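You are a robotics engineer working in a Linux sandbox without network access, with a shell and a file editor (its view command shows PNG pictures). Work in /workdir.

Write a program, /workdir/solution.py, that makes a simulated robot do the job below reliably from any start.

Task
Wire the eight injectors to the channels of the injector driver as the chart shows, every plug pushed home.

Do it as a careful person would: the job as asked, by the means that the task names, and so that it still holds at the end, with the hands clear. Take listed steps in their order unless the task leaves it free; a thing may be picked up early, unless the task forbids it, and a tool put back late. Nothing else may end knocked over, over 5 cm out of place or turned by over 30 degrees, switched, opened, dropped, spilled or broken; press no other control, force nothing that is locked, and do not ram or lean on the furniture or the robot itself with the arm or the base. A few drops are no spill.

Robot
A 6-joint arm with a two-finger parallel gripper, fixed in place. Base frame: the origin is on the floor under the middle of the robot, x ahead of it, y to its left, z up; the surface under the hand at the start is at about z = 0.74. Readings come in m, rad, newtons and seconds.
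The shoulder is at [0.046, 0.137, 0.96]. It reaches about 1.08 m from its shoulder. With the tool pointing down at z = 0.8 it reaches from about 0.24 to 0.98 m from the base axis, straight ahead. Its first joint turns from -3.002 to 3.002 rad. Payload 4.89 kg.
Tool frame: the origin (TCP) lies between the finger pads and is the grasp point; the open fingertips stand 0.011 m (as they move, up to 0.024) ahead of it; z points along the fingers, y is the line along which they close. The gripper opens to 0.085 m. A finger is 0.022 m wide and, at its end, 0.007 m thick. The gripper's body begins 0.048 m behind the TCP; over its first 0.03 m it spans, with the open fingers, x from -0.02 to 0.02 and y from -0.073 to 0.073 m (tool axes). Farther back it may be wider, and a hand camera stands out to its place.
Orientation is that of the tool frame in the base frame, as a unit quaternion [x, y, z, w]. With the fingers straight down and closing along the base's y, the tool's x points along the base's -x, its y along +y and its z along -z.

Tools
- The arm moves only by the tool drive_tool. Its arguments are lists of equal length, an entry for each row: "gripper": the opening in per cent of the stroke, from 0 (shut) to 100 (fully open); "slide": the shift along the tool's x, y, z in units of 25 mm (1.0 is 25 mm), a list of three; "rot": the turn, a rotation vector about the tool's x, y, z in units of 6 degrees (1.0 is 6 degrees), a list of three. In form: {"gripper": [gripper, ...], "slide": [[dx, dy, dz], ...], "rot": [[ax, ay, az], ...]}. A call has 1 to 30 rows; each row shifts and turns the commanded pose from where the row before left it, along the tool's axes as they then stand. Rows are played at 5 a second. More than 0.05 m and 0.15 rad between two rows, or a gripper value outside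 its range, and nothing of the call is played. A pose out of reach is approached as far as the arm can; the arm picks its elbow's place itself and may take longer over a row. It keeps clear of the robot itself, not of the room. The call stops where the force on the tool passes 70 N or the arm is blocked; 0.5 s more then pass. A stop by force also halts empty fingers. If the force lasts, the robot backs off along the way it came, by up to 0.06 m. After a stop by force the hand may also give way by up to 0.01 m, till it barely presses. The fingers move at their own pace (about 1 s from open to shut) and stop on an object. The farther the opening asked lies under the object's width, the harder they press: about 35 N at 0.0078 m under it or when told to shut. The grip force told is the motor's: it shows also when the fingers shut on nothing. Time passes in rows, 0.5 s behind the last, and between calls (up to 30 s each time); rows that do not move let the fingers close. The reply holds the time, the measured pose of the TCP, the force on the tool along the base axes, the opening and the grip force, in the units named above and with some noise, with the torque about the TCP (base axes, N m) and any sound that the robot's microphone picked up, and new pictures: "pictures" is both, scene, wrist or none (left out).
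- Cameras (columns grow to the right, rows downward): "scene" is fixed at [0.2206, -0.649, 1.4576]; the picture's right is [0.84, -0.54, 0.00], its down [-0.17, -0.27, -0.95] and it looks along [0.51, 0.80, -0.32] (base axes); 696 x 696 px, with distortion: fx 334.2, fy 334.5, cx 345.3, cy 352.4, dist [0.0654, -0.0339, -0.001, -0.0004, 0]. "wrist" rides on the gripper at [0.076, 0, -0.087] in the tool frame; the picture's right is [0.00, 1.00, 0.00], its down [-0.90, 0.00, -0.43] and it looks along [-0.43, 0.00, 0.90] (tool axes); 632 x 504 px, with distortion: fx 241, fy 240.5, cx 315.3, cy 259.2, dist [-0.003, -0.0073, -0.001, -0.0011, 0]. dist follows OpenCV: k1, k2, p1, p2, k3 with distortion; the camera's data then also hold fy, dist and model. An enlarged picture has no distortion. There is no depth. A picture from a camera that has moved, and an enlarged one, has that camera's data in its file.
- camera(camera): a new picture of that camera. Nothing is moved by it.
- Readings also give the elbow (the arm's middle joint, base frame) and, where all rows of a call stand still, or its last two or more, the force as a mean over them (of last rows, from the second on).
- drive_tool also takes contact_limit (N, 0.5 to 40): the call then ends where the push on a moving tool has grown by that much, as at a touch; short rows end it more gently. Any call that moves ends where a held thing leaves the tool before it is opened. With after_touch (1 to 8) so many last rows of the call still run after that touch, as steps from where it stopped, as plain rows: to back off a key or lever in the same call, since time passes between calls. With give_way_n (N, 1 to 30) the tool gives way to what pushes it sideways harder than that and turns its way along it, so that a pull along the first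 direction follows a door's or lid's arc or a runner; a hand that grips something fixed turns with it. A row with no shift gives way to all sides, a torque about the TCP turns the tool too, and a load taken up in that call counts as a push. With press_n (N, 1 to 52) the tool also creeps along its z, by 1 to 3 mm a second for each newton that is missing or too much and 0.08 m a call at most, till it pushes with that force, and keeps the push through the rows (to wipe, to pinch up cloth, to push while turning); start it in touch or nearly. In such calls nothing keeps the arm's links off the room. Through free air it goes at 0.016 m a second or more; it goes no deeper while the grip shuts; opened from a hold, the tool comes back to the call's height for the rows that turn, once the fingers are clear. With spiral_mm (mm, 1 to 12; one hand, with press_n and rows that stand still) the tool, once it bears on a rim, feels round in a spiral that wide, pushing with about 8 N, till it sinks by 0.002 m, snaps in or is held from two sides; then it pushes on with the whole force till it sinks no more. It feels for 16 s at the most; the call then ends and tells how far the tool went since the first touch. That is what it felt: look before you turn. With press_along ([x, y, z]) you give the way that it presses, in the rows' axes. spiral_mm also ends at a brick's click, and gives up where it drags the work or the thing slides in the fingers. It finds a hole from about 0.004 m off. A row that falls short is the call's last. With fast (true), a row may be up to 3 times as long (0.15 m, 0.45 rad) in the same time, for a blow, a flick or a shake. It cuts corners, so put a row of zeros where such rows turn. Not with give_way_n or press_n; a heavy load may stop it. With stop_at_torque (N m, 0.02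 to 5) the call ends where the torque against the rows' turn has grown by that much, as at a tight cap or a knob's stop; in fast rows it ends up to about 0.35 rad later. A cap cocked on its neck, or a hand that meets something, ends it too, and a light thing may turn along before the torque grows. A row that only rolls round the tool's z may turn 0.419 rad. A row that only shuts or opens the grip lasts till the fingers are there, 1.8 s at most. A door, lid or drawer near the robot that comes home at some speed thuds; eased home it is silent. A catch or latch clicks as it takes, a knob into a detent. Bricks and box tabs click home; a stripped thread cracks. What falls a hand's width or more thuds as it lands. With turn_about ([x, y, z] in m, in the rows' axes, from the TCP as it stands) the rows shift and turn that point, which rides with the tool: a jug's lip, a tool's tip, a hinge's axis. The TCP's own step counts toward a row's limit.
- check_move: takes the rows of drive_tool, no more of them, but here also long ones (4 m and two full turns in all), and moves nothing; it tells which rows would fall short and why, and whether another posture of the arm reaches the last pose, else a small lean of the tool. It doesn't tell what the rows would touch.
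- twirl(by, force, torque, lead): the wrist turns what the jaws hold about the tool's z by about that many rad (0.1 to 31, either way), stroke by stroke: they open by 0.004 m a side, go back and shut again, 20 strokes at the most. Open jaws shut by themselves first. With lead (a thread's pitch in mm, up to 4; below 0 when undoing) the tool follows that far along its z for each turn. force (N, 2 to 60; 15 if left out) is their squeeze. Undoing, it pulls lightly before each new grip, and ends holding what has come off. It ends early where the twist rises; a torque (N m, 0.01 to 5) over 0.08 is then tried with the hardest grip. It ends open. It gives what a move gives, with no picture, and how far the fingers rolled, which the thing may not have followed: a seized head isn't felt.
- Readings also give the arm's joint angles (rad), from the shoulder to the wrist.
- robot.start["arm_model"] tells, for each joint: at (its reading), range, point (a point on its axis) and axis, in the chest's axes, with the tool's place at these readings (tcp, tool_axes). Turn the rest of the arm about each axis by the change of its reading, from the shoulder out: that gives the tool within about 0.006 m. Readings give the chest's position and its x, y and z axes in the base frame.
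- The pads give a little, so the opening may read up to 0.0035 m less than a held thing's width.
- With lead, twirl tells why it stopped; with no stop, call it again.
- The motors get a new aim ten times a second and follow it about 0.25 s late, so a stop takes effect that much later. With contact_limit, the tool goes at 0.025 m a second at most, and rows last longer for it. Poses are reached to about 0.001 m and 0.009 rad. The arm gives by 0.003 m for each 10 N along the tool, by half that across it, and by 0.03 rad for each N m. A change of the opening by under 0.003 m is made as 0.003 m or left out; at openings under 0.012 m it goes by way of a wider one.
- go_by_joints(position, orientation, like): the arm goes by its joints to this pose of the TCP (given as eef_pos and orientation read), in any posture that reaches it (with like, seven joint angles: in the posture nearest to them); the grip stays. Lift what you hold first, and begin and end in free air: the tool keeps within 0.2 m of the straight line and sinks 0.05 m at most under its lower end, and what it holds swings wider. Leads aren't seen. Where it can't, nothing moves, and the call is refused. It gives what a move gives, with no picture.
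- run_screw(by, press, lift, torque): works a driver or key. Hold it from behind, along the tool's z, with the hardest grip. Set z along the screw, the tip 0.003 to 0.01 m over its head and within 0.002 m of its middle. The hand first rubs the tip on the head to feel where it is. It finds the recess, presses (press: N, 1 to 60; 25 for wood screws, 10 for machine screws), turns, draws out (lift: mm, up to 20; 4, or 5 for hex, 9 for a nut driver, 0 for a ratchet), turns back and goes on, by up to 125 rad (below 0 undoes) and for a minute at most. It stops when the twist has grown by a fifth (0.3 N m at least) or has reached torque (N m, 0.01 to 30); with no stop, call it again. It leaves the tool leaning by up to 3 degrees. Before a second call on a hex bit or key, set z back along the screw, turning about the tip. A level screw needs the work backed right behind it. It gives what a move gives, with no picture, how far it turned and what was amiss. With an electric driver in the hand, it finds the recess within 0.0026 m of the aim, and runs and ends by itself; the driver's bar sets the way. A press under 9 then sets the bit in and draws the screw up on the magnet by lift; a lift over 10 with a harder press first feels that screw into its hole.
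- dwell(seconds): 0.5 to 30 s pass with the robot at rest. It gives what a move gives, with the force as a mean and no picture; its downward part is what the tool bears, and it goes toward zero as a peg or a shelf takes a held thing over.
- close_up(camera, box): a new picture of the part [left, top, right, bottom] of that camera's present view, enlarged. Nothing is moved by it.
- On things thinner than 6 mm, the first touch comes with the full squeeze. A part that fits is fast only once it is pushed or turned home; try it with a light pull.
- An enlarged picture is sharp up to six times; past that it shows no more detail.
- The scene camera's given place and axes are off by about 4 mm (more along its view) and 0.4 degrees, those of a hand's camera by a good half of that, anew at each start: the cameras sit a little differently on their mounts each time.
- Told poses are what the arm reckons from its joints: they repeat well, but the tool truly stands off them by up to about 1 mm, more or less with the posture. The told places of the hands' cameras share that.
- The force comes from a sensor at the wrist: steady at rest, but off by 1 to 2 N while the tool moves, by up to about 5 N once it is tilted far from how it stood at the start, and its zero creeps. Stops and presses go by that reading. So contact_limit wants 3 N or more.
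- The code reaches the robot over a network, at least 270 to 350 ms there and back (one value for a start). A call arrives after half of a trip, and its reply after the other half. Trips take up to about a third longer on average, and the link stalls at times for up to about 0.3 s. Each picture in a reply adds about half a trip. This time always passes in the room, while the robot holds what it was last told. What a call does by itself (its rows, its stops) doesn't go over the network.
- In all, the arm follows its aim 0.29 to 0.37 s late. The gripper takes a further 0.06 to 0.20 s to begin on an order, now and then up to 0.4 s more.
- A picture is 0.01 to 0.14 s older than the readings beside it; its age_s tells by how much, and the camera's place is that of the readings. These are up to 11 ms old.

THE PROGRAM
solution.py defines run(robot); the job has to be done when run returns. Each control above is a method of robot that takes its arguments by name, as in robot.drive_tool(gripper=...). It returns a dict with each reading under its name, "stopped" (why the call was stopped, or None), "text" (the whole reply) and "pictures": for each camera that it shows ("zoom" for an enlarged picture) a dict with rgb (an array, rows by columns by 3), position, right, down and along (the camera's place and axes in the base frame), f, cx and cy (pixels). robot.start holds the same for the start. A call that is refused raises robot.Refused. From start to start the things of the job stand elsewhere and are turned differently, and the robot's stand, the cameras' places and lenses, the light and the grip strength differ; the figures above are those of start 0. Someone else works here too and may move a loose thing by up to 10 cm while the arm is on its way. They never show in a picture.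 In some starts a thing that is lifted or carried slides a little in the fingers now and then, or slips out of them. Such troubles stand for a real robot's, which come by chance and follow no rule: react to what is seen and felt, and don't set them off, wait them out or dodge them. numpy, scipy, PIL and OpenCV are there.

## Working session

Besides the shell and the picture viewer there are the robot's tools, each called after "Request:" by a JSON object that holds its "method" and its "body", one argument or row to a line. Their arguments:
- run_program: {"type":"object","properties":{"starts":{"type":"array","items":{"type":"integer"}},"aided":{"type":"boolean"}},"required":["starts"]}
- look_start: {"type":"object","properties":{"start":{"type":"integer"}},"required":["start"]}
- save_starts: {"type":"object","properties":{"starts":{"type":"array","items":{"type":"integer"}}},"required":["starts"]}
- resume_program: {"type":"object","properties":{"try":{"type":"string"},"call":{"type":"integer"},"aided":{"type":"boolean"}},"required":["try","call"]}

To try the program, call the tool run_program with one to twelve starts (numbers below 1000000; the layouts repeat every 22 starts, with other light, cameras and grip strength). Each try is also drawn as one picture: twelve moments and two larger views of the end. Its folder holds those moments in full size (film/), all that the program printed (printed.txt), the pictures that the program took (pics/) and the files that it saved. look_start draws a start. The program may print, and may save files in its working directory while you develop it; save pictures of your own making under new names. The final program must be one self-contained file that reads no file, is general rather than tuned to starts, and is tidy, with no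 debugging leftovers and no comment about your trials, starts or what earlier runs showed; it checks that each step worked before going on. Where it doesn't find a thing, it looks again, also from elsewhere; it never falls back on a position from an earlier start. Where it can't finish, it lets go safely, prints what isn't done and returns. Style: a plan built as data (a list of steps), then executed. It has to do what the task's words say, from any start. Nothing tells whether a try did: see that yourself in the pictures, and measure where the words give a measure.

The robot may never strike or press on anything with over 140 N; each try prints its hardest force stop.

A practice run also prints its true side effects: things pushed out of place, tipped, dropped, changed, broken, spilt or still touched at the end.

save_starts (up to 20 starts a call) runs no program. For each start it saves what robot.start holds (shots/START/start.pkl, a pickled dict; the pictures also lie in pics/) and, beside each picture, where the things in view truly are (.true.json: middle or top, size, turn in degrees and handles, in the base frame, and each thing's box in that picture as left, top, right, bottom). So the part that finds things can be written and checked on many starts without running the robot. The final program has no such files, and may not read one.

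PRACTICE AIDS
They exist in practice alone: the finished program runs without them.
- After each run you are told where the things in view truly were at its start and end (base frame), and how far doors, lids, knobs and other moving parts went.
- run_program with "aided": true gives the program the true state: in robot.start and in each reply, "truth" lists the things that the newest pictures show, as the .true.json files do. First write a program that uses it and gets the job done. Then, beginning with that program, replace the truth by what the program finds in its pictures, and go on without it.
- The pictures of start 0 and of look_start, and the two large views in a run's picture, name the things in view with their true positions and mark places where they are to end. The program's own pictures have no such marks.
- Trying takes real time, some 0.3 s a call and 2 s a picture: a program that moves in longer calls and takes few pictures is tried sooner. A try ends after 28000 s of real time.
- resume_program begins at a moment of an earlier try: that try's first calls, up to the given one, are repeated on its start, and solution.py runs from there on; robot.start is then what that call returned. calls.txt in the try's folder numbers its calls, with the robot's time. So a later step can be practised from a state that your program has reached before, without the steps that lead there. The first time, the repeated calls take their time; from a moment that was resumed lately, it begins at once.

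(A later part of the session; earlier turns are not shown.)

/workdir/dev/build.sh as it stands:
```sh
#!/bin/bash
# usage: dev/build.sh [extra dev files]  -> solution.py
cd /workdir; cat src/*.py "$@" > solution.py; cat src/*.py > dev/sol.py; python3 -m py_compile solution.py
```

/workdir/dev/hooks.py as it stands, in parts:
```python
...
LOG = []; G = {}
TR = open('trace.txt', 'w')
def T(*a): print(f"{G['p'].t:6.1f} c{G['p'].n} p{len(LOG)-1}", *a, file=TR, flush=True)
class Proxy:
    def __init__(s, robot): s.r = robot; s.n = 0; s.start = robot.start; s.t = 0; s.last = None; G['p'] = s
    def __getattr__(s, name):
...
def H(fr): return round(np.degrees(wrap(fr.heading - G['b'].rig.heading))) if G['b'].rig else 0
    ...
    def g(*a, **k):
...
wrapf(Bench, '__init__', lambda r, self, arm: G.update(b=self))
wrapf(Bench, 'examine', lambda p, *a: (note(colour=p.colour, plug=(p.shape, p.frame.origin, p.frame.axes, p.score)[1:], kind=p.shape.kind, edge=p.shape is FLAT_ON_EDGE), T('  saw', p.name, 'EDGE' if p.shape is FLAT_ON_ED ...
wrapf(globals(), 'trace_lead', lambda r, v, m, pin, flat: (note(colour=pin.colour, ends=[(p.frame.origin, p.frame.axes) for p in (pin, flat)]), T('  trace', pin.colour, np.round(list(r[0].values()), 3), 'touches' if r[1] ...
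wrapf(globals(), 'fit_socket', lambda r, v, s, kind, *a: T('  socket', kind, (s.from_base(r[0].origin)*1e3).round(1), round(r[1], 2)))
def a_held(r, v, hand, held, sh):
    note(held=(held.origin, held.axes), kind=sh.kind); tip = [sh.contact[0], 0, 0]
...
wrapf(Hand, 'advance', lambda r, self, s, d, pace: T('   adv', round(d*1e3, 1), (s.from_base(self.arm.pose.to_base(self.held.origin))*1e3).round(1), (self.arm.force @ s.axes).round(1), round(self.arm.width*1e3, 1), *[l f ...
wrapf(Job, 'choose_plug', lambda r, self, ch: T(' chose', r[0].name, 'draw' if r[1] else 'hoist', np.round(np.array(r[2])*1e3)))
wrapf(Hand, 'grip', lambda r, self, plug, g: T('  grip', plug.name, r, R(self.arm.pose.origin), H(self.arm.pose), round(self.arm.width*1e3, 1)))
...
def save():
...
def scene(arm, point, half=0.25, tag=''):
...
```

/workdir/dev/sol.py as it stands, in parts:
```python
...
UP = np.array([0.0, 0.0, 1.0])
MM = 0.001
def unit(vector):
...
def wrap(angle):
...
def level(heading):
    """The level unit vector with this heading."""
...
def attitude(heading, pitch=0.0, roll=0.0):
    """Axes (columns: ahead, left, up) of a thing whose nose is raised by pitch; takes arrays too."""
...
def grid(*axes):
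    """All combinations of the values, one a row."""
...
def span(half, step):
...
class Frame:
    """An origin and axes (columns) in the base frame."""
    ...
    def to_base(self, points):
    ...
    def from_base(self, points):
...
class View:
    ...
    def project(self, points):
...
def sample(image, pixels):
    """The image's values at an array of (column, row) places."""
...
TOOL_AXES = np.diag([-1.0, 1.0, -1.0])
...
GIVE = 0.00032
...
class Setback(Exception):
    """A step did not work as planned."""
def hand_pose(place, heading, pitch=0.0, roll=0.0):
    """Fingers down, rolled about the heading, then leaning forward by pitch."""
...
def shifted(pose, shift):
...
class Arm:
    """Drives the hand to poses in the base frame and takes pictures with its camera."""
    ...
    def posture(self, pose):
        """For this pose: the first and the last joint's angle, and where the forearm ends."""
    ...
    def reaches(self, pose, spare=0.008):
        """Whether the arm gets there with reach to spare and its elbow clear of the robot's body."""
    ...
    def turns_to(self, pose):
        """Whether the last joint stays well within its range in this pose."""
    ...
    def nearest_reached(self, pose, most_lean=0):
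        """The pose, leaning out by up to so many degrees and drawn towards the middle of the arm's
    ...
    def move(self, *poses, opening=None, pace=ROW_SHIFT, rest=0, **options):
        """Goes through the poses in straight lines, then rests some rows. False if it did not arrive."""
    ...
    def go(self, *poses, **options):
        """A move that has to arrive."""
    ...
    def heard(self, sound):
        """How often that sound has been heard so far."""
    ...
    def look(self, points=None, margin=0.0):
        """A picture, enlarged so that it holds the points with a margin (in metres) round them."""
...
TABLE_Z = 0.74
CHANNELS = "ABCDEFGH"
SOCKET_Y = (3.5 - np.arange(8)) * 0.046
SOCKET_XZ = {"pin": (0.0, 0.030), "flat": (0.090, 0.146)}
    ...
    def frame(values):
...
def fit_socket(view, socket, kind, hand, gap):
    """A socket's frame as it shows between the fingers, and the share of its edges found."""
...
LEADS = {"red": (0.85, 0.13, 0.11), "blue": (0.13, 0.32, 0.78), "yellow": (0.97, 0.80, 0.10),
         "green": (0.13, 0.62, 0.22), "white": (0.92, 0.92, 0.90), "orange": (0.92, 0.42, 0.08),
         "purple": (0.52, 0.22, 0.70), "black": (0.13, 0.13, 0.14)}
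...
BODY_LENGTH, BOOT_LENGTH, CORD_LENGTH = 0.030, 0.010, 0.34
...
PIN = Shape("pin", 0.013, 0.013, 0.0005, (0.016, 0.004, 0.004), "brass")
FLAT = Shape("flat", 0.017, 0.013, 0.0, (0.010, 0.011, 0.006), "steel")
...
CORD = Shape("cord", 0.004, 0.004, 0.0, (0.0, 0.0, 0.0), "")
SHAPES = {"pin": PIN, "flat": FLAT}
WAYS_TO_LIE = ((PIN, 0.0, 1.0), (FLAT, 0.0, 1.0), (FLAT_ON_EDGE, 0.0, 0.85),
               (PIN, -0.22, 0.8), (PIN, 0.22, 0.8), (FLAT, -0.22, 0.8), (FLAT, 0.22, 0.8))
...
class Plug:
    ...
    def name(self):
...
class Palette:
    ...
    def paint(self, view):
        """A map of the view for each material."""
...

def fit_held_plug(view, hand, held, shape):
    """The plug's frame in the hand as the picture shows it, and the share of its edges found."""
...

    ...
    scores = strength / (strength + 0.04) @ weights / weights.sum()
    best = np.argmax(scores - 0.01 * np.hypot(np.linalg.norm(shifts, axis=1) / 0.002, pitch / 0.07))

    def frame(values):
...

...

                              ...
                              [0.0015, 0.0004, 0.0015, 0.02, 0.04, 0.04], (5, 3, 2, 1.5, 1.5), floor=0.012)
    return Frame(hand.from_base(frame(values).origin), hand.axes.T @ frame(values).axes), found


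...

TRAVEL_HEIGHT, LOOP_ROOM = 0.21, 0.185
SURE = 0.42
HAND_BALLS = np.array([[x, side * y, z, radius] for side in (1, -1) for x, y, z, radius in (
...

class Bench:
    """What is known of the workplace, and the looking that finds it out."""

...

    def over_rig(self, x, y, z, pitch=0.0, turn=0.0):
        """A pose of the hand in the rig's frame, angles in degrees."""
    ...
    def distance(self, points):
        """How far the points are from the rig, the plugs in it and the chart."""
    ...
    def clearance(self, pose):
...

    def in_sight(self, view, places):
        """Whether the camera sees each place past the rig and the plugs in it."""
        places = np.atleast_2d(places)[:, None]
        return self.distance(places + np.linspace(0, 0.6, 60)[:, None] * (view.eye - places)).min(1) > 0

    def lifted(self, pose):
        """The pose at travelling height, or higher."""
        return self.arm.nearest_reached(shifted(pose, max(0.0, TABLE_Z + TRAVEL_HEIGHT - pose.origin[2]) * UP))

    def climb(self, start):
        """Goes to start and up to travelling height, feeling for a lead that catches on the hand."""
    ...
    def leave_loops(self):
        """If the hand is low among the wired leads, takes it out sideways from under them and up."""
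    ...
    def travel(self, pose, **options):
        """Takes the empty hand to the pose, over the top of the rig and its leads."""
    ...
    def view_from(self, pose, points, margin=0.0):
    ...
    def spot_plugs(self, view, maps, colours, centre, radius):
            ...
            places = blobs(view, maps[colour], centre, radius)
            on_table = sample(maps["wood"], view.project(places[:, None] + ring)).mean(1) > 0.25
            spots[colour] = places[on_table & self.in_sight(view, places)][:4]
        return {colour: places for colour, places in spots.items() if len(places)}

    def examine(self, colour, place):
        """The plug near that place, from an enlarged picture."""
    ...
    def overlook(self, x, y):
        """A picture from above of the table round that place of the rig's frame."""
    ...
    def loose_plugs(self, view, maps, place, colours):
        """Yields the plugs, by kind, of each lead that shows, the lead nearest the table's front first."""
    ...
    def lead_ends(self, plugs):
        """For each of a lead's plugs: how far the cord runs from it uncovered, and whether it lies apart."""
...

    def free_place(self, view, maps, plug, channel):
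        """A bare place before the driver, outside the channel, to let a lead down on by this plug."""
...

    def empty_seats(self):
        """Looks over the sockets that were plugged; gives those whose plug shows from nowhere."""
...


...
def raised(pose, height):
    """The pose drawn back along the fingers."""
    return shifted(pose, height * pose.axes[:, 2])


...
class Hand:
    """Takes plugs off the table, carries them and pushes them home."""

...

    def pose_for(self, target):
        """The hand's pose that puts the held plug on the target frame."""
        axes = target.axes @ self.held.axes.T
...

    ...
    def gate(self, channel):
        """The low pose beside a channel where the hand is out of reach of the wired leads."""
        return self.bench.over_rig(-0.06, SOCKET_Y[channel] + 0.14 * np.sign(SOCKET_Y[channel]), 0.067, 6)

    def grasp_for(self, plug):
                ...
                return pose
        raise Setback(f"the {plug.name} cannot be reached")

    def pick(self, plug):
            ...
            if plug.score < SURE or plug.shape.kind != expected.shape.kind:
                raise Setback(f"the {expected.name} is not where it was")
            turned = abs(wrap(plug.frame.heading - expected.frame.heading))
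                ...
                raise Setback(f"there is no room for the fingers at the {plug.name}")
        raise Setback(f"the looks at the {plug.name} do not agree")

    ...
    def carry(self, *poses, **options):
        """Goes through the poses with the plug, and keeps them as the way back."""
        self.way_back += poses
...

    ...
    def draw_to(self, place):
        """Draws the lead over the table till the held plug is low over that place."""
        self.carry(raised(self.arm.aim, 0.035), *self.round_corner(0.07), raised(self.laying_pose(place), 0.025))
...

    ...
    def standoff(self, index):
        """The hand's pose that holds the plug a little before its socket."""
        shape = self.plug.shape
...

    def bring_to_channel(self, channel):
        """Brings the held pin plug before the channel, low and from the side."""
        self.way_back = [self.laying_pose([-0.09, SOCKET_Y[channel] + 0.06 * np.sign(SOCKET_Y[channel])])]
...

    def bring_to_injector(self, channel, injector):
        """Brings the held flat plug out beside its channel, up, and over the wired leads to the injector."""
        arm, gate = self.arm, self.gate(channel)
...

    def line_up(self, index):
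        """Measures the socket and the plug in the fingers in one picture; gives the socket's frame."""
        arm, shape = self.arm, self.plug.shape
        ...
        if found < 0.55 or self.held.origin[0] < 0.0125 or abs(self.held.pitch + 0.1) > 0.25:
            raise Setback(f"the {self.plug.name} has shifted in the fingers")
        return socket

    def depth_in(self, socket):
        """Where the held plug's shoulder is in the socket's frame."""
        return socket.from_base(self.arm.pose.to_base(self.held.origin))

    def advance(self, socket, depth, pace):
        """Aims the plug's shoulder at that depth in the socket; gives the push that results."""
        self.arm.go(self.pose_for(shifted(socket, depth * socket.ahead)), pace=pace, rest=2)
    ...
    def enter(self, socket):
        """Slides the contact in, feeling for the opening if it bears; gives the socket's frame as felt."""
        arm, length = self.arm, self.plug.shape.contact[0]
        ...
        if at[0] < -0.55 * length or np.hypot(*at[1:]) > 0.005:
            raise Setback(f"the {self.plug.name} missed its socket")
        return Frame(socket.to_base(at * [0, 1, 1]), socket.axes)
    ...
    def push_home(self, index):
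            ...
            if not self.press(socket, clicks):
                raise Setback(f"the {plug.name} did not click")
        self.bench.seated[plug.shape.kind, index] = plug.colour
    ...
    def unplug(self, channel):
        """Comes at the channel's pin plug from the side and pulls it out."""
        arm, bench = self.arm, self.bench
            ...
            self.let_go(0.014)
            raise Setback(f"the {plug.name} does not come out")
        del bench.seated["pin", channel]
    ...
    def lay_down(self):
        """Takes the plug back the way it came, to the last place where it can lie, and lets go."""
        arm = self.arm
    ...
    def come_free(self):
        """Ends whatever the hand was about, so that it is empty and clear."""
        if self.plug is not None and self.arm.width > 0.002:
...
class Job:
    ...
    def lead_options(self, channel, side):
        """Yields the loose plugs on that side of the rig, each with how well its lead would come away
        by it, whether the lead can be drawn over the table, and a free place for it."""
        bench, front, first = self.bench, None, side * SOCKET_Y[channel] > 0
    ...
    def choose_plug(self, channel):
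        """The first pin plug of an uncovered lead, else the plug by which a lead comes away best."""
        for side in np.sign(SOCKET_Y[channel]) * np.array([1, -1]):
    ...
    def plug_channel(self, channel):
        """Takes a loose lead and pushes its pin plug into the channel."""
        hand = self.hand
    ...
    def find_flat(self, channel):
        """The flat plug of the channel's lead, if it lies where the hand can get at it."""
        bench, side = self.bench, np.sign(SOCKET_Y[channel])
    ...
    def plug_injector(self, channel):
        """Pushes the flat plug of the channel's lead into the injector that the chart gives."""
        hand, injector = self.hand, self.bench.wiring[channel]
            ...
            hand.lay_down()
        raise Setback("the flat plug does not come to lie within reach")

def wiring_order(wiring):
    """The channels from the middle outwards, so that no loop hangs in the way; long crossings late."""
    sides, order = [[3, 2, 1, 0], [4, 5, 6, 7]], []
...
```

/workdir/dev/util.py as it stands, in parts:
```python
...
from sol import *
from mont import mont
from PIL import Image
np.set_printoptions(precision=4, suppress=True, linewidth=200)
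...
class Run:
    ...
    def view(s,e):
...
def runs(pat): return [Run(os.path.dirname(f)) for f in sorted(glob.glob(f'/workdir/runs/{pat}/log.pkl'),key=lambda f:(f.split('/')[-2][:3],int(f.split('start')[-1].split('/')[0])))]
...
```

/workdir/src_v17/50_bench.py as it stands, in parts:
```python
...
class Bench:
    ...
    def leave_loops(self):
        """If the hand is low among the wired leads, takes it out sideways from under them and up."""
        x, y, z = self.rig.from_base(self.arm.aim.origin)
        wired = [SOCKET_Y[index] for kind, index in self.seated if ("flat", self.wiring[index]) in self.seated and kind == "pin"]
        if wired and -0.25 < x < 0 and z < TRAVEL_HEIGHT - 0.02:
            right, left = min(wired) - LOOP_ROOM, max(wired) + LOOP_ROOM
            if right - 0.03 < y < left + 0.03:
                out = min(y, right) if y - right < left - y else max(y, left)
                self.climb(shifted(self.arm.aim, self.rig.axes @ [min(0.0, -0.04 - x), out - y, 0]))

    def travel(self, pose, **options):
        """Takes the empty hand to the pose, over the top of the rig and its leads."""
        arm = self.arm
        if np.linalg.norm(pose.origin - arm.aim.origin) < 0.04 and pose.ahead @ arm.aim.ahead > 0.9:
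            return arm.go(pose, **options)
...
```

```bash
cd /workdir && cat > dev/t_held2.py <<'E'
from util import *
import sol,inspect
src=inspect.getsource(fit_held_plug)
src=src.replace("def fit_held_plug(view, hand, held, shape):","def fh(view, hand, held, shape, pen):").replace("scores - 0.01 *","scores - pen *").replace("frame(values).axes), found","frame(values).axes), found, scores[best]")
exec(src)
n=0
for r in runs(sys.argv[1]):
    for e in r.log:
        if 'held' not in e: continue
        v=r.view(e); hand=Frame(*e['pose']); held=Frame(*e['held']); sh=SHAPES[e['kind']]; out=[]; n+=1
        for pen in (0.01,0.03,10):
            f,q,sc=fh(v,hand,held,sh,pen); tip=[sh.contact[0],0,0]
            out.append(np.r_[(held.from_base(f.to_base(tip))-tip)*1e3,np.degrees(f.pitch-held.pitch),q,sc])
        if max(np.abs(o[:3]).max() for o in out)>2.5 or min(o[4] for o in out)<0.6:
            print(r.name[:3],r.name[9:],e['i'],e['kind'],round(e['width']*1e3,1),*[f"| {o[0]:.1f} {o[2]:.1f} p{o[3]:.0f} q{o[4]:.2f} s{o[5]:.2f}" for o in out])
print(n)
E
cd dev && python3 t_held2.py '01[67]*'
```

```text
016 0 84 flat 16.9 | 3.3 -1.0 p1 q0.92 s0.62 | 1.1 0.5 p-0 q0.91 s0.59 | -0.2 0.3 p0 q0.83 s0.34
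016 10 26 pin 12.9 | -3.0 0.6 p-5 q0.81 s0.78 | -3.0 0.6 p-5 q0.81 s0.78 | -0.6 0.2 p-0 q0.81 s0.69
016 13 36 pin 13.1 | 1.0 -0.1 p-1 q0.82 s0.72 | 1.0 -0.1 p-1 q0.82 s0.72 | 0.6 -0.2 p0 q0.56 s0.49
016 13 117 flat 17.3 | 1.6 -3.6 p-9 q0.85 s0.70 | 1.6 -3.6 p-9 q0.85 s0.70 | -0.2 0.6 p0 q0.76 s0.48
017 0 54 pin 12.7 | 0.6 3.4 p3 q0.97 s0.78 | 0.6 3.4 p3 q0.97 s0.78 | 1.4 -1.0 p0 q0.89 s0.61
017 1 75 flat 16.8 | 3.0 -1.5 p1 q0.91 s0.76 | 3.0 -1.5 p1 q0.91 s0.76 | 1.0 -0.3 p1 q0.86 s0.52
017 1 93 pin 12.8 | 0.9 3.6 p3 q0.85 s0.77 | 0.9 3.6 p3 q0.85 s0.77 | -0.6 0.5 p-0 q0.68 s0.51
017 1 100 flat 17.2 | 2.8 -1.6 p1 q0.85 s0.62 | 0.4 0.0 p-0 q0.89 s0.59 | 0.2 0.2 p-0 q0.90 s0.48
017 1 154 flat 16.8 | 0.3 -4.3 p-14 q0.84 s0.84 | 0.3 -4.3 p-14 q0.84 s0.84 | -0.2 -0.0 p-1 q0.69 s0.44
017 2 32 flat 16.8 | 6.1 5.8 p15 q0.81 s0.58 | -0.0 -0.1 p-0 q0.76 s0.51 | -0.0 -0.1 p-0 q0.76 s0.51
017 2 149 flat 16.8 | 7.6 5.8 p17 q0.83 s0.68 | 1.9 0.0 p-0 q0.82 s0.60 | -0.2 -0.0 p-0 q0.72 s0.34
017 3 125 flat 16.8 | 0.4 -3.6 p-12 q0.88 s0.80 | 0.4 -3.6 p-12 q0.88 s0.80 | 0.3 0.0 p0 q0.66 s0.45
017 4 152 pin 12.8 | 5.1 -2.3 p1 q0.74 s0.54 | 1.0 0.5 p-1 q0.82 s0.52 | -0.2 0.3 p0 q0.77 s0.40
017 4 174 pin 12.8 | 3.0 3.3 p5 q0.66 s0.53 | 3.0 3.3 p5 q0.66 s0.53 | 0.5 -0.5 p0 q0.77 s0.44
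017 4 184 pin 12.8 | 3.7 3.0 p13 q0.68 s0.51 | 0.9 1.7 p2 q0.64 s0.48 | -0.2 -0.2 p-1 q0.61 s0.35
017 5 30 pin 12.7 | -2.4 4.9 p5 q0.90 s0.80 | -2.4 4.9 p5 q0.90 s0.80 | -0.8 1.8 p1 q0.84 s0.62
017 5 37 pin 12.7 | -3.9 8.4 p5 q0.92 s0.77 | -3.0 7.8 p5 q0.90 s0.77 | -0.0 -0.5 p0 q0.92 s0.57
017 5 55 pin 12.7 | -4.7 7.4 p11 q0.92 s0.78 | -5.2 7.7 p11 q0.92 s0.78 | -0.5 0.4 p-0 q0.80 s0.54
017 9 37 pin 12.8 | -0.3 2.9 p4 q0.90 s0.77 | -0.3 2.9 p4 q0.90 s0.77 | -0.5 2.3 p2 q0.92 s0.64
017 9 198 pin 12.8 | 1.0 3.8 p7 q0.93 s0.70 | 0.8 3.3 p4 q0.94 s0.69 | 0.5 -0.6 p-0 q0.85 s0.57
017 13 134 flat 17.7 | 3.0 8.1 p17 q0.78 s0.72 | 0.0 9.6 p13 q0.74 s0.71 | 0.4 -0.1 p1 q0.75 s0.57
179
```

```bash
cd /workdir && python3 - <<'E'
p='src/40_plugs.py'; s=open(p).read()
s=s.replace("scores - 0.01 * np.hypot","scores - 0.03 * np.hypot")
s=s.replace('''SHAPES = {"pin": PIN, "flat": FLAT}
''','')
open(p,'w').write(s)

p='src/50_bench.py'; s=open(p).read()
s=s.replace('''TRAVEL_HEIGHT, LOOP_ROOM = 0.21, 0.185
''','''TRAVEL_HEIGHT, LOOP_ROOM, LANE_LENGTH, TABLE_HALF_WIDTH = 0.21, 0.185, 0.24, 0.6
''')
s=s.replace('''class Bench:
''','''def beside(channel, out, x=-0.09):
    """The place of the rig's frame before the driver, so far outwards from the channel."""
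    return np.array([x, SOCKET_Y[channel] + out * np.sign(SOCKET_Y[channel])])


class Bench:
''')
a=s.index('    def in_sight'); b=s.index('    def lifted')
s=s[:a]+'''    def in_sight(self, view, places):
        """Whether the camera sees each place past the fingers, the rig and the plugs in it."""
        places = np.atleast_2d(places)[:, None]
        rays = places + np.linspace(0, 1, 100)[:, None] * (view.eye - places)
        x, y, z = np.moveaxis(np.abs(self.arm.pose.from_base(rays) - 0.035 * UP), -1, 0)
        fingers = (x < 0.013) & (y > self.arm.width / 2 - 0.002) & (y < 0.075) & (z < 0.05)
        return (self.distance(rays).min(1) > 0) & ~fingers.any(1)

'''+s[b:]
s=s.replace('''            on_table = sample(maps["wood"], view.project(places[:, None] + ring)).mean(1) > 0.25
''','''            on_table = sample(maps["wood"], view.project(places[:, None] + ring)).mean(1) > 0.25
            on_table &= np.abs(self.rig.from_base(places)[:, 1]) < TABLE_HALF_WIDTH - 0.015
''')
a=s.index('    def free_place'); b=s.index('    def empty_seats')
s=s[:a]+'''    def find_plug(self, colour, kind, channel):
        """That plug, if it lies on the table on the channel's side."""
        for x, y in (beside(channel, 0.19), beside(channel, 0.22, 0.08), beside(channel, 0.0, -0.13)):
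            for plugs in self.loose_plugs(*self.overlook(x, y), [colour]):
                if kind in plugs:
                    return plugs[kind]
        return None

    def free_lane(self, colour, channel):
        """Two bare places beside the channel for this lead: an inner for its pin, an outer for its flat plug."""
        view = self.view_from(self.over_rig(*beside(channel, 0.17, -0.05), 0.27), None)
        maps = self.palette.paint(view)
        clutter = np.max([maps[other] for other in LEADS if other != colour], 0)
        patch = grid(span(0.039, 0.003), span(0.039, 0.003))

        def barest(wanted, choices):
            places = np.array([wanted + beside(channel, out, x) - beside(channel, 0, 0) for x, out in choices])
            around = np.insert(places[:, None] + patch, 2, 0.005, axis=2)
            cost = sample(clutter, view.project(self.rig.to_base(around))).mean(1)
            return places[np.argmin(cost + 0.5 * np.linalg.norm(places - wanted, axis=1))]

        inner = barest(beside(channel, 0.08), grid(span(0.03, 0.01), np.arange(0, 0.07, 0.01)))
        outer = np.array([-0.1, inner[1] + LANE_LENGTH * np.sign(inner[1])])
        return inner, barest(outer, grid(span(0.04, 0.01), span(0.03, 0.01)))

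'''+s[b:]
open(p,'w').write(s)
E
cat > src/60_skills.py <<'E'
# --------------------------------------------------------------------------- handling plugs

GRIP_BACK, FINGER_REACH, FINGER_ROOM = 0.018, 0.0236, 0.009
HOVER, STANDOFF, HOIST_HEIGHT = 0.06, 0.012, 0.53
CARRY_PACE = 0.03
LAYING_CURVE = ((0.1, 0.44), (0.1, 0.385), (0.42, 0.34), (0.7, 0.29), (0.9, 0.2), (1.0, 0.11))


def raised(pose, height):
    """The pose drawn back along the fingers."""
    return shifted(pose, height * pose.axes[:, 2])


def opening_for(shape):
    return shape.width + min(FINGER_ROOM, shape.width)


class Hand:
    """Takes plugs off the table, carries them and pushes them home."""

    def __init__(self, bench):
        self.bench, self.arm = bench, bench.arm
        self.plug = self.held = None
        self.way_back = []
        self.pops_known = 0

    def holds(self, shape):
        """Whether a plug of that shape sits squarely in the fingers."""
        return self.plug.shape is shape and -0.001 < self.arm.width - shape.width < 0.0005

    def pose_for(self, target):
        """The hand's pose that puts the held plug on the target frame."""
        axes = target.axes @ self.held.axes.T
        return Frame(target.origin - axes @ self.held.origin, axes)

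    def laying_pose(self, place, turn=0.0):
        """The hand's pose that holds the plug just over a place of the rig's frame."""
        return self.arm.nearest_reached(self.bench.over_rig(*place, FINGER_REACH + 0.011, 6, turn))

    def gate(self, channel):
        """The low pose beside a channel where the hand is out of reach of the wired leads."""
        return self.arm.nearest_reached(self.bench.over_rig(*beside(channel, 0.14, -0.06), 0.067, 6))

    def grasp_for(self, plug):
        """The most upright grasp that the arm reaches clear of the rig, the fingertips clear of cords; or None."""
        shape, frame = plug.shape, plug.frame
        side = opening_for(shape) / 2 + 0.0066
        lowest, bite = (0.0007, 0.0015) if shape is CORD else (0.0047, 0.003)
        top = frame.to_base([-GRIP_BACK, 0, shape.height / 2])[2] if shape is not CORD else TABLE_Z + shape.height
        leans = grid([6, 0, 14, 22, -6], span(24, 2), span(15, 5))
        for pitch, roll, turn in np.radians(leans[np.argsort(np.abs(leans - [6, 0, 0]) @ [1, 1.2, 1.5])]):
            pose = hand_pose(frame.to_base([-GRIP_BACK, 0, 0]), frame.heading + turn, frame.pitch + pitch, roll)
            tips = pose.to_base(grid([-0.011, 0.011], [0, -side, side], [-FINGER_REACH]))[:, 2] - TABLE_Z
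            pose = raised(pose, max(lowest - tips[::3].min(), 0.0007 - tips.min()) / pose.axes[2, 2])
            shut_tips = pose.to_base(grid([0], [-shape.width / 2, shape.width / 2], [-FINGER_REACH]))
            if shut_tips[:, 2].max() < top - bite and all(
                    self.arm.reaches(p) and self.arm.turns_to(p) and self.bench.clearance(p) > 0.003
                    for p in (pose, raised(pose, HOVER))):
                return pose
        return None

    def pick(self, plug):
        """Lifts the plug from where a close look shows it; if it is hemmed in, the cord behind it."""
        for _ in range(4):
            grasp = self.grasp_for(plug) or self.grasp_for(plug.cord)
            if grasp is None:
                raise Setback(f"the {plug.name} cannot be reached")
            self.bench.travel(raised(grasp, HOVER), opening=0.05, rest=1)
            expected, plug = plug, self.bench.examine(plug.colour, plug.middle)
            if plug.score < 0.75 * SURE or plug.shape.kind != expected.shape.kind:
                raise Setback(f"the {expected.name} is not where it was")
            turned = abs(wrap(plug.frame.heading - expected.frame.heading))
            if np.linalg.norm(plug.middle - expected.middle) + 0.04 * turned < 0.01:
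                if not any(self.grip(part, self.grasp_for(part)) for part in (plug, plug.cord)):
                    raise Setback(f"the fingers do not get at the {plug.name}")
                return self.carry(raised(self.arm.aim, 0.035))
        raise Setback(f"the looks at the {plug.name} do not agree")

    def grip(self, plug, grasp):
        """Goes down to the grasp and shuts the fingers. False if they meet something, or shut amiss."""
        arm = self.arm
        if grasp is None:
            return False
        arm.go(raised(grasp, 0.025), opening=opening_for(plug.shape), pace=0.02)
        arm.move(grasp, contact_limit=8)
        if np.linalg.norm(arm.pose.origin - grasp.origin) < 0.004:
            arm.move(opening=0, rest=2)
            if -0.0025 < arm.width - plug.shape.width < 0.004:
                pitch = np.arcsin(arm.pose.axes[:, 2] @ plug.frame.ahead)
                self.held = Frame(arm.pose.from_base(plug.frame.origin) * [1, 0, 1], attitude(0, pitch))
                self.plug, self.way_back = plug, [raised(grasp, 0.002)]
                return True
            arm.move(opening=opening_for(plug.shape), rest=2)
        arm.move(raised(grasp, 0.025))
        return False

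    def carry(self, *poses, **options):
        """Goes through the poses with the plug, and keeps them as the way back."""
        self.way_back += poses
        self.arm.go(*poses, **{"pace": CARRY_PACE, **options})

    def round_corner(self, room, height, most_lean=0):
        """The stop that takes a plug from beside the rig to its front with that much room, if it needs one."""
        x, y, _ = self.bench.rig.from_base(self.plug.middle)
        if x < -0.04 or abs(y) < 0.19:
            return []
        place, aim = self.bench.rig.to_base([-room, np.sign(y) * max(abs(y), 0.19 + room), height]), self.arm.aim
        twisted = wrap(self.arm.posture(hand_pose(place, aim.heading))[1] - self.arm.posture(aim)[1])
        return [self.arm.nearest_reached(hand_pose(place, aim.heading + twisted, 0.1), most_lean)]

    def draw_to(self, place):
        """Draws the lead over the table till the held plug is low over that place."""
        self.carry(*self.round_corner(0.12, 0.07), raised(self.laying_pose(place), 0.025))
        self.way_back = [self.laying_pose(place)]

    def hoist_and_lay(self, landing, end):
        """Lifts the lead till it hangs free of all others, sets its far plug down at landing and lays it out to end."""
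        arm, way = self.arm, end - landing
        turn = np.degrees(np.arctan2(way[1], way[0]))
        self.bench.leave_loops()
        rising = [shifted(arm.aim, part * (TABLE_Z + HOIST_HEIGHT - arm.aim.origin[2]) * UP)
                  for part in np.linspace(0.2, 1, 5)]
        sinking = [self.bench.over_rig(*(landing + part * way), height, 6, turn) for part, height in LAYING_CURVE]
        rising, sinking = ([arm.nearest_reached(pose, 60) for pose in poses] for poses in (rising, sinking))
        self.carry(*rising, rest=3)
        self.carry(*self.round_corner(0.07, HOIST_HEIGHT - 0.03, 60), sinking[0], rest=5)
        self.way_back = [self.laying_pose(end, turn)]
        self.carry(*sinking[1:], raised(self.way_back[0], 0.025), pace=0.02)

    def standoff(self, index):
        """The hand's pose that holds the plug a little before its socket."""
        shape = self.plug.shape
        socket = self.bench.socket(shape.kind, index)
        return self.pose_for(shifted(socket, -(shape.contact[0] + STANDOFF) * socket.ahead))

    def bring_to_channel(self, channel):
        """Brings the held pin plug before the channel, low and from the side."""
        self.way_back = [self.laying_pose(beside(channel, 0.1))]
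        self.carry(self.bench.over_rig(*beside(channel, 0, -0.075), 0.06, 6), self.standoff(channel), rest=1)

    def bring_to_injector(self, channel, injector):
        """Brings the held flat plug out beside its channel, up, and over the wired leads to the injector."""
        arm = self.arm
        self.carry(*self.round_corner(0.07, 0.07))
        self.bench.climb(self.gate(channel))
        self.way_back = [self.laying_pose(beside(channel, 0.14, -0.07)), arm.aim]
        above = arm.nearest_reached(self.bench.over_rig(0.01, SOCKET_Y[injector], TRAVEL_HEIGHT, 6))
        self.carry(above, self.standoff(injector), rest=1)

    def line_up(self, index):
        """Measures the socket and the plug in the fingers in one picture; gives the socket's frame."""
        arm, shape = self.arm, self.plug.shape
        socket = self.bench.socket(shape.kind, index)
        view = arm.look([socket.origin, arm.pose.to_base(self.held.to_base([-0.04, 0, 0]))], 0.012)
        seen, found = fit_socket(view, socket, shape.kind, arm.pose, arm.width)
        socket = seen if found > 0.4 else socket
        self.held, found = fit_held_plug(view, arm.pose, self.held, shape)
        usable = found > 0.55 and self.held.origin[0] > 0.0125 and -0.47 < self.held.pitch < 0.15
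        if not (usable and self.holds(shape)) or np.linalg.norm(arm.force) > 9:
            raise Setback(f"the {self.plug.name} has shifted in the fingers")
        return socket

    def depth_in(self, socket):
        """Where the held plug's shoulder is in the socket's frame."""
        return socket.from_base(self.arm.pose.to_base(self.held.origin))

    def advance(self, socket, depth, pace):
        """Aims the plug's shoulder at that depth in the socket; gives the push that results."""
        self.arm.go(self.pose_for(shifted(socket, depth * socket.ahead)), pace=pace, rest=2)
        return -self.arm.force @ socket.ahead

    def slides_in(self, socket):
        """Sets the contact some way into the socket. False if it bears on the rim."""
        length = self.plug.shape.contact[0]
        if self.advance(socket, 0.005 - length, 0.003) > 13:
            return False
        before = self.depth_in(socket)[0]
        return self.advance(socket, 0.008 - length, 0.003) < 11 or self.depth_in(socket)[0] > before + 0.0015

    def enter(self, socket):
        """Slides the contact in, feeling for the opening if it bears; gives the socket's frame as felt."""
        arm = self.arm
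        self.advance(socket, -self.plug.shape.contact[0] - 0.003, 0.005)
        if self.slides_in(socket):
            return socket
        arm.move(rest=3, press_n=13, spiral_mm=4, press_along=(TOOL_AXES @ (socket.ahead @ arm.pose.axes)).tolist())
        arm.aim = shifted(arm.pose, -GIVE * arm.force)
        socket = Frame(socket.to_base(self.depth_in(socket) * [0, 1, 1]), socket.axes)
        if not self.slides_in(socket):
            raise Setback(f"the {self.plug.name} missed its socket")
        return socket

    def press(self, socket, clicks):
        """Pushes ever harder, easing off what pushes sideways, till a click is heard. False if none comes."""
        depth, relief, across = 0.0, MM * UP, socket.axes[:, 1:]
        for push in (22, 32, 42, 50):
            self.advance(shifted(socket, relief), min(depth, 0.0) + push * GIVE, 0.004)
            depth = self.depth_in(socket)[0]
            if self.arm.heard("snap") > clicks or depth > 0.003:
                break
            relief = relief + 0.7 * GIVE * across @ (self.arm.force @ across)
        self.advance(socket, depth + 0.001, 0.005)
        return self.arm.heard("snap") > clicks

    def regrip(self, socket, back):
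        """Shuts the fingers anew on the entered plug, that far behind its shoulder."""
        self.arm.move(opening=opening_for(self.plug.shape), rest=2)
        self.held = Frame((0.006 - FINGER_REACH) * UP + back * self.held.ahead, self.held.axes)
        self.advance(socket, -0.007, 0.01)
        self.arm.move(opening=0, rest=2)
        if self.arm.width < 0.003:
            raise Setback(f"the {self.plug.name} has dropped from its socket")

    def push_home(self, index):
        """Pushes the held plug into its socket till it clicks, from behind if it slides in the fingers, and lets go."""
        plug, clicks = self.plug, self.arm.heard("snap")
        socket = self.enter(self.line_up(index))
        if not self.press(socket, clicks):
            self.regrip(socket, BODY_LENGTH + 0.0115)
            if not self.press(socket, clicks):
                self.regrip(socket, BODY_LENGTH / 2)
                raise Setback(f"the {plug.name} did not click")
        self.bench.seated[plug.shape.kind, index] = plug.colour
        self.let_go(0.014 if plug.shape is PIN else 0.05)

    def unplug(self, channel):
        """Comes at the channel's pin plug from the side and pulls it out."""
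        arm, bench = self.arm, self.bench
        plug = Plug(bench.seated["pin", channel], PIN, bench.socket("pin", channel), 1.0)
        grasp, pops = bench.over_rig(-0.022, SOCKET_Y[channel], SOCKET_XZ["pin"][1] + 0.021, 6), arm.heard("pop")
        bench.travel(self.gate(channel), opening=opening_for(PIN))
        if not self.grip(plug, grasp):
            raise Setback(f"the fingers do not get at the {plug.name}")
        arm.move(shifted(grasp, -0.03 * bench.rig.ahead), pace=0.003, rest=1)
        if arm.heard("pop") == pops:
            self.let_go(0.014)
            raise Setback(f"the {plug.name} does not come out")
        del bench.seated["pin", channel]
        self.pops_known += 1
        self.way_back = [self.laying_pose(beside(channel, 0.1))]
        self.carry(bench.over_rig(*beside(channel, 0, -0.06), 0.067, 6))

    def let_go(self, lift, room=FINGER_ROOM):
        arm = self.arm
        arm.move(opening=max(arm.width, PIN.width) + room, rest=2)
        self.plug = self.held = None
        arm.move(arm.nearest_reached(raised(arm.aim, lift)))

    def lay_down(self):
        """Takes the plug back the way it came, to the last place where it can lie, and lets go."""
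        arm = self.arm
        nearest = np.argmin([np.linalg.norm(pose.origin - arm.pose.origin) for pose in self.way_back])
        low, *stops = self.way_back[:nearest + 1]
        if arm.move(*stops[::-1], raised(low, 0.025), pace=CARRY_PACE):
            arm.move(low, contact_limit=6)
        self.let_go(0.03, 2 * FINGER_ROOM)

    def come_free(self):
        """Ends whatever the hand was about, so that it is empty and clear."""
        if self.plug is not None and self.arm.width > 0.002:
            self.lay_down()
        elif self.arm.opening < 0.002:
            self.let_go(0.03)


E
cat > src/70_job.py <<'E'
# --------------------------------------------------------------------------- the job

ATTEMPTS = 6


class Job:
    """The steps of the wiring. Each can be repeated, and leaves alone what is done already."""

    def __init__(self, robot):
        self.arm = Arm(robot)
        self.bench = Bench(self.arm)
        self.hand = Hand(self.bench)
        self.troubles = (Setback, robot.Refused)
        self.tries = Counter()

    def lead_options(self, channel, side):
        """Yields the loose plugs on that side of the rig, each with how well its lead would come away
        by it, and whether the lead can be drawn over the table."""
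        bench, first = self.bench, side * SOCKET_Y[channel] > 0
        loose = [colour for colour in LEADS if colour not in bench.seated.values()]
        for x, y in ((-0.06, 0.22), (0.14, 0.31), (-0.1, 0.38)):
            for plugs in bench.loose_plugs(*bench.overlook(x, side * y), loose):
                if not any(side * bench.rig.from_base(plug.middle)[1] > -0.03 for plug in plugs.values()):
                    continue
                for plug, run, apart in bench.lead_ends(plugs):
                    ahead, aside, _ = bench.rig.from_base(plug.middle)
                    merit = min(run, 0.4) + 0.1 * (plug.shape is PIN and run > 0.4) - 0.07 * self.tries[plug.name]
                    if self.hand.grasp_for(plug) or self.hand.grasp_for(plug.cord):
                        yield merit, plug, first and apart and (ahead < -0.02 or abs(aside) > 0.22)
                first = False
                if len(plugs) == 2:
                    loose.remove(plug.colour)

    def choose_plug(self, channel):
        """The first pin plug of an uncovered lead, else the plug by which a lead comes away best."""
        begun = self.bench.seated.get(("flat", self.bench.wiring[channel]))
        if begun:
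            return self.bench.find_plug(begun, "pin", channel), True
        for side in np.sign(SOCKET_Y[channel]) * np.array([1, -1]):
            options = []
            for option in self.lead_options(channel, side):
                options.append(option)
                if option[0] > 0.45:
                    break
            if options:
                return max(options, key=lambda option: option[0])[1:]
        return None, False

    def fetch(self, plug, drawable, channel):
        """Brings the plug's lead out from among the others to the channel's side, and keeps hold of it."""
        if drawable and plug.shape is PIN:
            self.hand.pick(plug)
            return self.hand.draw_to(beside(channel, 0.09))
        inner, outer = self.bench.free_lane(plug.colour, channel)
        self.hand.pick(plug)
        self.hand.hoist_and_lay(*((outer, inner) if plug.shape is PIN else (inner, outer)))

    def plug_channel(self, channel):
        """Takes a loose lead and pushes its pin plug into the channel."""
        hand = self.hand
        if ("pin", channel) in self.bench.seated:
            return
        plug, drawable = self.choose_plug(channel)
        for _ in range(3):
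            if plug is None:
                break
            self.tries[plug.name] += 1
            self.fetch(plug, drawable, channel)
            if hand.holds(PIN):
                self.tries[plug.name] -= 1
                hand.bring_to_channel(channel)
                return hand.push_home(channel)
            hand.lay_down()
            plug, drawable = self.bench.find_plug(plug.colour, "pin", channel), True
        raise Setback("no free pin plug was found")

    def find_flat(self, channel):
        """The flat plug of the channel's lead, if it lies where the hand can get at it."""
        plug = self.bench.find_plug(self.bench.seated["pin", channel], "flat", channel)
        if plug is None or not (self.hand.grasp_for(plug) or self.hand.grasp_for(plug.cord)):
            return None
        ahead, aside, _ = self.bench.rig.from_base(plug.middle)
        inside = np.sign(SOCKET_Y[channel]) * (aside - SOCKET_Y[channel]) < -0.02
        return None if inside and ahead > -0.17 and len(self.bench.seated) > 1 else plug

    def lay_out_again(self, channel):
        """Unplugs the channel's lead, lays it out afresh and plugs it again."""
        inner, outer = self.bench.free_lane(self.bench.seated["pin", channel], channel)
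        self.hand.unplug(channel)
        self.hand.hoist_and_lay(outer, inner)
        self.hand.bring_to_channel(channel)
        self.hand.push_home(channel)

    def plug_injector(self, channel):
        """Pushes the flat plug of the channel's lead into the injector that the chart gives."""
        hand, injector = self.hand, self.bench.wiring[channel]
        self.plug_channel(channel)
        if ("flat", injector) in self.bench.seated:
            return
        for _ in range(4):
            self.tries[channel] += 1
            plug = self.find_flat(channel) if self.tries[channel] % 4 else None
            if plug is None:
                self.lay_out_again(channel)
                continue
            hand.pick(plug)
            if hand.holds(FLAT):
                hand.bring_to_injector(channel, injector)
                return hand.push_home(injector)
            lay = self.bench.rig.from_base(plug.middle)[1] - SOCKET_Y[channel]
            hand.draw_to(beside(channel, 0.1 if abs(lay) > 0.14 else 0.18))
            hand.lay_down()
        raise Setback("the flat plug does not come to lie within reach")

    def inspect(self):
        """Looks that every plug is still in its socket."""
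        self.hand.pops_known = self.arm.heard("pop")
        empty = self.bench.empty_seats()
        for seat in empty:
            del self.bench.seated[seat]
        if empty:
            raise Setback("a plug has come out again")

    def listen(self):
        """Inspects the plugs if one was heard to come out unasked."""
        if self.arm.heard("pop") > self.hand.pops_known:
            self.inspect()

    def succeeds(self, goal, action, *arguments):
        """Tries a step till it has worked, coming free after each setback."""
        for _ in range(ATTEMPTS):
            try:
                self.listen()
                action(*arguments)
                self.listen()
                return True
            except self.troubles as setback:
                print(f"Setback while trying to {goal}: {setback}")
                self.hand.come_free()
        print(f"Could not {goal}.")
        return False

    def execute(self, plan):
        return all(self.succeeds(*step) for step in plan)

    def withdraw(self):
        """Takes the empty hand up and away from everything."""
        self.bench.travel(self.bench.lifted(shifted(self.arm.aim, 0.05 * UP)))

    def report(self):
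        bench = self.bench
        if bench.wiring is None:
            return print("Not done: no injector is wired.")
        open_pairs = [f"{CHANNELS[channel]}-{injector + 1}" for channel, injector in enumerate(bench.wiring)
                      if ("pin", channel) not in bench.seated or ("flat", injector) not in bench.seated]
        print("Not done: " + ", ".join(open_pairs) if open_pairs else "All eight injectors are wired as the chart shows.")


def wiring_order(wiring):
    """The channels from the middle outwards, so that no loop hangs in the way; long crossings late."""
    sides, order = [[3, 2, 1, 0], [4, 5, 6, 7]], []
    while any(sides):
        order.append(min(filter(None, sides), key=lambda side: abs(wiring[side[0]] - side[0])).pop(0))
    return order


def survey_plan(job):
    return [("find the injector driver", job.bench.find_rig), ("read the chart", job.bench.study_chart)]


def wiring_plan(job):
    wiring, plan = job.bench.wiring, []
    for channel in wiring_order(wiring):
        plan += [(f"plug a lead into channel {CHANNELS[channel]}", job.plug_channel, channel),
                 (f"plug that lead into injector {wiring[channel] + 1}", job.plug_injector, channel)]
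    return plan + [("see that all plugs are in", job.inspect)]


def run(robot):
    job = Job(robot)
    if job.execute(survey_plan(job)):
        job.execute(wiring_plan(job))
    job.execute([("take the hand clear", job.withdraw)])
    job.report()
E
python3 - <<'E'
p='/workdir/dev/hooks.py'; s=open(p).read()
s=s.replace("s.last = None; G['p'] = s","s.last = None; s.Refused = robot.Refused; G['p'] = s")
s=s.replace("T(' chose', r[0].name, 'draw' if r[1] else 'hoist', np.round(np.array(r[2])*1e3)))","T(' chose', r[0] and r[0].name, 'draw' if r[1] else 'hoist'))\nwrapf(Bench, 'free_lane', lambda r, *a: T(' lane', np.round(np.array(r)*1e3).tolist()))")
s=s.replace("round(r[1], 2))\nwrapf(globals(), 'fit_held_plug'","round(r[1], 2))\nwrapf(globals(), 'fit_held_plug'")
s=s.replace("H(p.frame), round(p.score, 2))))","H(p.frame), round(p.score, 2), 'TILT%d' % np.degrees(p.frame.pitch) if p.frame.pitch else '')))")
open(p,'w').write(s)
p='/workdir/dev/util.py'; s=open(p).read()
s=s.replace("from mont import mont","from mont import mont\nSHAPES={'pin':PIN,'flat':FLAT}")
open(p,'w').write(s)
E
cat > dev/full4.py <<'E'
TEST = 'hoist'
FORCE = {}; BAD = []
_press, _choose, _succeeds, _run, _come_free = Hand.press, Job.choose_plug, Job.succeeds, run, Hand.come_free
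def press(self, socket, clicks):
    key = (self.plug.shape.kind, int(np.argmin(np.abs(SOCKET_Y - self.bench.rig.from_base(socket.origin)[1]))))
    if FORCE.get(key):
        FORCE[key] -= 1; T('FORCED SHOVE'); self.advance(socket, -0.002, 0.004); return self.arm.heard('snap') > clicks
    return _press(self, socket, clicks)
Hand.press = press
def succeeds(self, goal, action, *a):
    def act(*a):
        T('STEP', action.__name__, *[CHANNELS[c] for c in a])
        try: return action(*a)
        except self.troubles as e:
            T('SETBACK', e); BAD.append(f'{action.__name__[5:9]} {"".join(CHANNELS[c] for c in a)} p{len(LOG)-1}: {str(e)[:50]}')
            if self.bench.rig: scene(self.arm, self.bench.rig.to_base([-0.03, 0, 0.1]), 0.35)
            raise
    if action.__name__ == 'study_chart' and 'shove' in TEST:
        k = int(self.bench.rig.origin[0]*1e4) % 2; FORCE['pin', 4] = 1 + k; FORCE['flat', 3] = 2 - k
    G['job'] = self
    return _succeeds(self, goal, act, *a)
Job.succeeds = succeeds
_print = print
def print(*a, **k):
    if not str(a[0]).startswith('Setback while'): _print(*a, **k)
def run(robot):
    try: _run(Proxy(robot))
    except Exception: traceback.print_exc(file=TR); print(traceback.format_exc().splitlines()[-1])
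    job = G['job']; b = job.bench
    try:
        b.view_from(b.over_rig(-0.1, 0, 0.3, 20), b.rig.to_base([-0.02, 0, 0.08]), 0.2)
        scene(job.arm, b.rig.to_base([-0.03, 0, 0.1]), 0.3)
    except Exception: traceback.print_exc(file=TR)
    print('snaps', job.arm.heard('snap'), 'pops', job.arm.heard('pop'), 'thuds', job.arm.heard('thud'), *BAD[:4], sep='; ')
    save()
E
sed -i "s/^TEST = 'hoist'/TEST = 'shove'/" dev/full4.py; dev/build.sh dev/hooks.py dev/full4.py && python3 -m pyflakes dev/sol.py 2>&1 | head; awk 'length>120' dev/sol.py | wc -l
```

```text
python3.13: No module named pyflakes
6
```

```bash
cd /workdir && python3 - <<'E'
p='src/60_skills.py'; s=open(p).read()
s=s.replace("LAYING_CURVE = ((0.1, 0.44), (0.1, 0.385), (0.42, 0.34), (0.7, 0.29), (0.9, 0.2), (1.0, 0.11))","HANG_BACK, TOPPLE = 0.06, 0.035\nLAYING_CURVE = ((0.0, 0.44), (0.0, 0.385), (0.36, 0.34), (0.67, 0.29), (0.89, 0.2), (1.0, 0.11))")
s=s.replace('''        arm, way = self.arm, end - landing
        turn = np.degrees(np.arctan2(way[1], way[0]))
''','''        arm, turn = self.arm, 70 * np.sign(end[1] - landing[1])
        start = landing + HANG_BACK * level(np.radians(turn))[:2] - TOPPLE * unit(end - landing)
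''')
s=s.replace("sinking = [self.bench.over_rig(*(landing + part * way), height, 6, turn) for part, height in LAYING_CURVE]","sinking = [self.bench.over_rig(*(start + part * (end - start)), z, 6, turn) for part, z in LAYING_CURVE]")
s=s.replace('"""Lifts the lead till it hangs free of all others, sets its far plug down at landing and lays it out to end."""','"""Lifts the lead till it hangs free of all others, and lays it out from landing to end."""')
s=s.replace("-0.001 < self.arm.width - shape.width < 0.0005","-0.0025 < self.arm.width - shape.width < 0.0005")
s=s.replace("if -0.0025 < arm.width - plug.shape.width < 0.004:","if -0.0025 < arm.width - plug.shape.width < min(0.003, plug.shape.width / 2):")
open(p,'w').write(s)
p='src/50_bench.py'; s=open(p).read()
a=s.index("        x, y, z = self.rig.from_base(self.arm.aim.origin)"); b=s.index("    def travel")
s=s[:a]+'''        wired = [SOCKET_Y[index] for kind, index in self.seated
                 if kind == "pin" and ("flat", self.wiring[index]) in self.seated]
        if not wired:
            return
        x, y, z = self.rig.from_base(self.arm.aim.origin)
        right, left = min(wired) - LOOP_ROOM, max(wired) + LOOP_ROOM
        if -0.25 < x < 0 and right - 0.03 < y < left + 0.03 and z < TRAVEL_HEIGHT - 0.02:
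            out = min(y, right) if y - right < left - y else max(y, left)
            self.climb(shifted(self.arm.aim, self.rig.axes @ [min(0.0, -0.04 - x), out - y, 0]))

'''+s[b:]
open(p,'w').write(s)
E
dev/build.sh dev/hooks.py dev/full4.py; cat > dev/t_lay.py <<'E'
from util import *
class Rb: start=pickle.load(open('/workdir/shots/13/start.pkl','rb'))
print(np.round(Rb.start['arm_model']['range'],2).tolist())
for r in runs('017*')+runs('016_start10'):
    arm=Arm(Rb); b=r.bench(); b.arm=arm; h=Hand(b); print(r.name,r.rig.origin[:2],round(np.degrees(r.rig.heading),1),end=' ')
    for ch in (0,7):
      for flat in (0,1):
        inner=beside(ch,.08); outer=beside(ch,.32,-.1); landing,end=(inner,outer) if flat else (outer,inner)
        turn = 70 * np.sign(end[1] - landing[1]); start = landing + HANG_BACK * level(np.radians(turn))[:2] - TOPPLE * unit(end - landing)
        P=[b.over_rig(*(start + part * (end - start)), z, 6, turn) for part, z in LAYING_CURVE]; Q=[arm.nearest_reached(p,60) for p in P]+[h.laying_pose(end,turn)]; P+=[b.over_rig(*end,.0346)]
        print(f"| tw{max(abs(np.degrees(arm.posture(q)[1])) for q in Q):.0f} lean{max(np.degrees(np.arccos(q.axes[2,2])) for q in Q):.0f} d{max(np.linalg.norm(p.origin-q.origin) for p,q in zip(P,Q))*1e3:.0f}",end=' ')
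    print()
r=runs('017_start9')[0]; arm=Arm(Rb); b=r.bench(); b.arm=arm; h=Hand(b)
for rr in runs('017*'):
    b=rr.bench(); b.arm=arm; h=Hand(b); out=[]
    for e in rr.log:
        if 'plug' in e and e['plug'][2]>.6 and 'pick' in e['who']:
            p=Plug('x',SHAPES[e['kind']],Frame(*e['plug'][:2]),1); t=time.time(); g=h.grasp_for(p); c=h.grasp_for(p.cord)
            if g is None or c is None or abs(g.axes[2,1])>.01: out.append((e['i'],e['kind'],g and round(np.degrees(np.arcsin(g.axes[2,1]))),c is not None,round(time.time()-t,1)))
    print(rr.name,out)
E
cd dev; python3 t_lay.py
```

```text
[[-2.97, 2.97], [-1.66, 1.95], [0.0, 0.0], [0.03, 2.86], [-1.15, 4.76], [-2.97, 2.97], [-3.05, 3.05]]
017_start0 [0.6404 0.3709] 45.1 | tw88 lean6 d0 | tw74 lean6 d0 | tw127 lean18 d0 | tw26 lean6 d0 
017_start1 [0.534  0.3367] 45.2 | tw96 lean6 d0 | tw69 lean6 d0 | tw131 lean6 d0 | tw23 lean6 d0 
017_start2 [0.6389 0.299 ] 45.4 | tw85 lean6 d0 | tw80 lean6 d0 | tw132 lean18 d0 | tw20 lean6 d0 
017_start3 [0.6051 0.2648] 45.1 | tw87 lean6 d0 | tw81 lean6 d0 | tw135 lean17 d0 | tw17 lean6 d0 
017_start4 [0.5692 0.3001] 45.1 | tw92 lean6 d0 | tw75 lean6 d0 | tw133 lean9 d0 | tw20 lean6 d0 
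017_start5 [0.5692 0.3009] 45.4 | tw91 lean6 d0 | tw75 lean6 d0 | tw133 lean9 d0 | tw19 lean6 d0 
017_start9 [0.7102 0.3006] 45.1 | tw80 lean6 d0 | tw84 lean6 d0 | tw130 lean37 d0 | tw21 lean16 d0 
017_start13 [0.6766 0.2658] 45.1 | tw80 lean6 d0 | tw85 lean6 d0 | tw133 lean27 d0 | tw18 lean6 d0 
016_start10 [ 0.4422 -0.2867] -45.1 | tw114 lean6 d0 | tw48 lean6 d0 | tw131 lean6 d0 | tw29 lean6 d5 
017_start0 [(72, 'pin', -4, True, 0.0)]
017_start1 [(92, 'pin', 6, True, 0.1)]
017_start2 [(52, 'flat', 12, True, 0.0), (74, 'pin', -8, False, 0.1)]
017_start3 [(78, 'flat', -2, True, 0.0)]
017_start4 []
017_start5 []
017_start9 [(66, 'flat', None, False, 0.1), (89, 'flat', None, False, 0.1), (112, 'flat', None, False, 0.1), (134, 'pin', -4, True, 0.0), (157, 'pin', -14, False, 0.1)]
017_start13 [(62, 'flat', -14, False, 0.1), (133, 'flat', -16, True, 0.1)]
```

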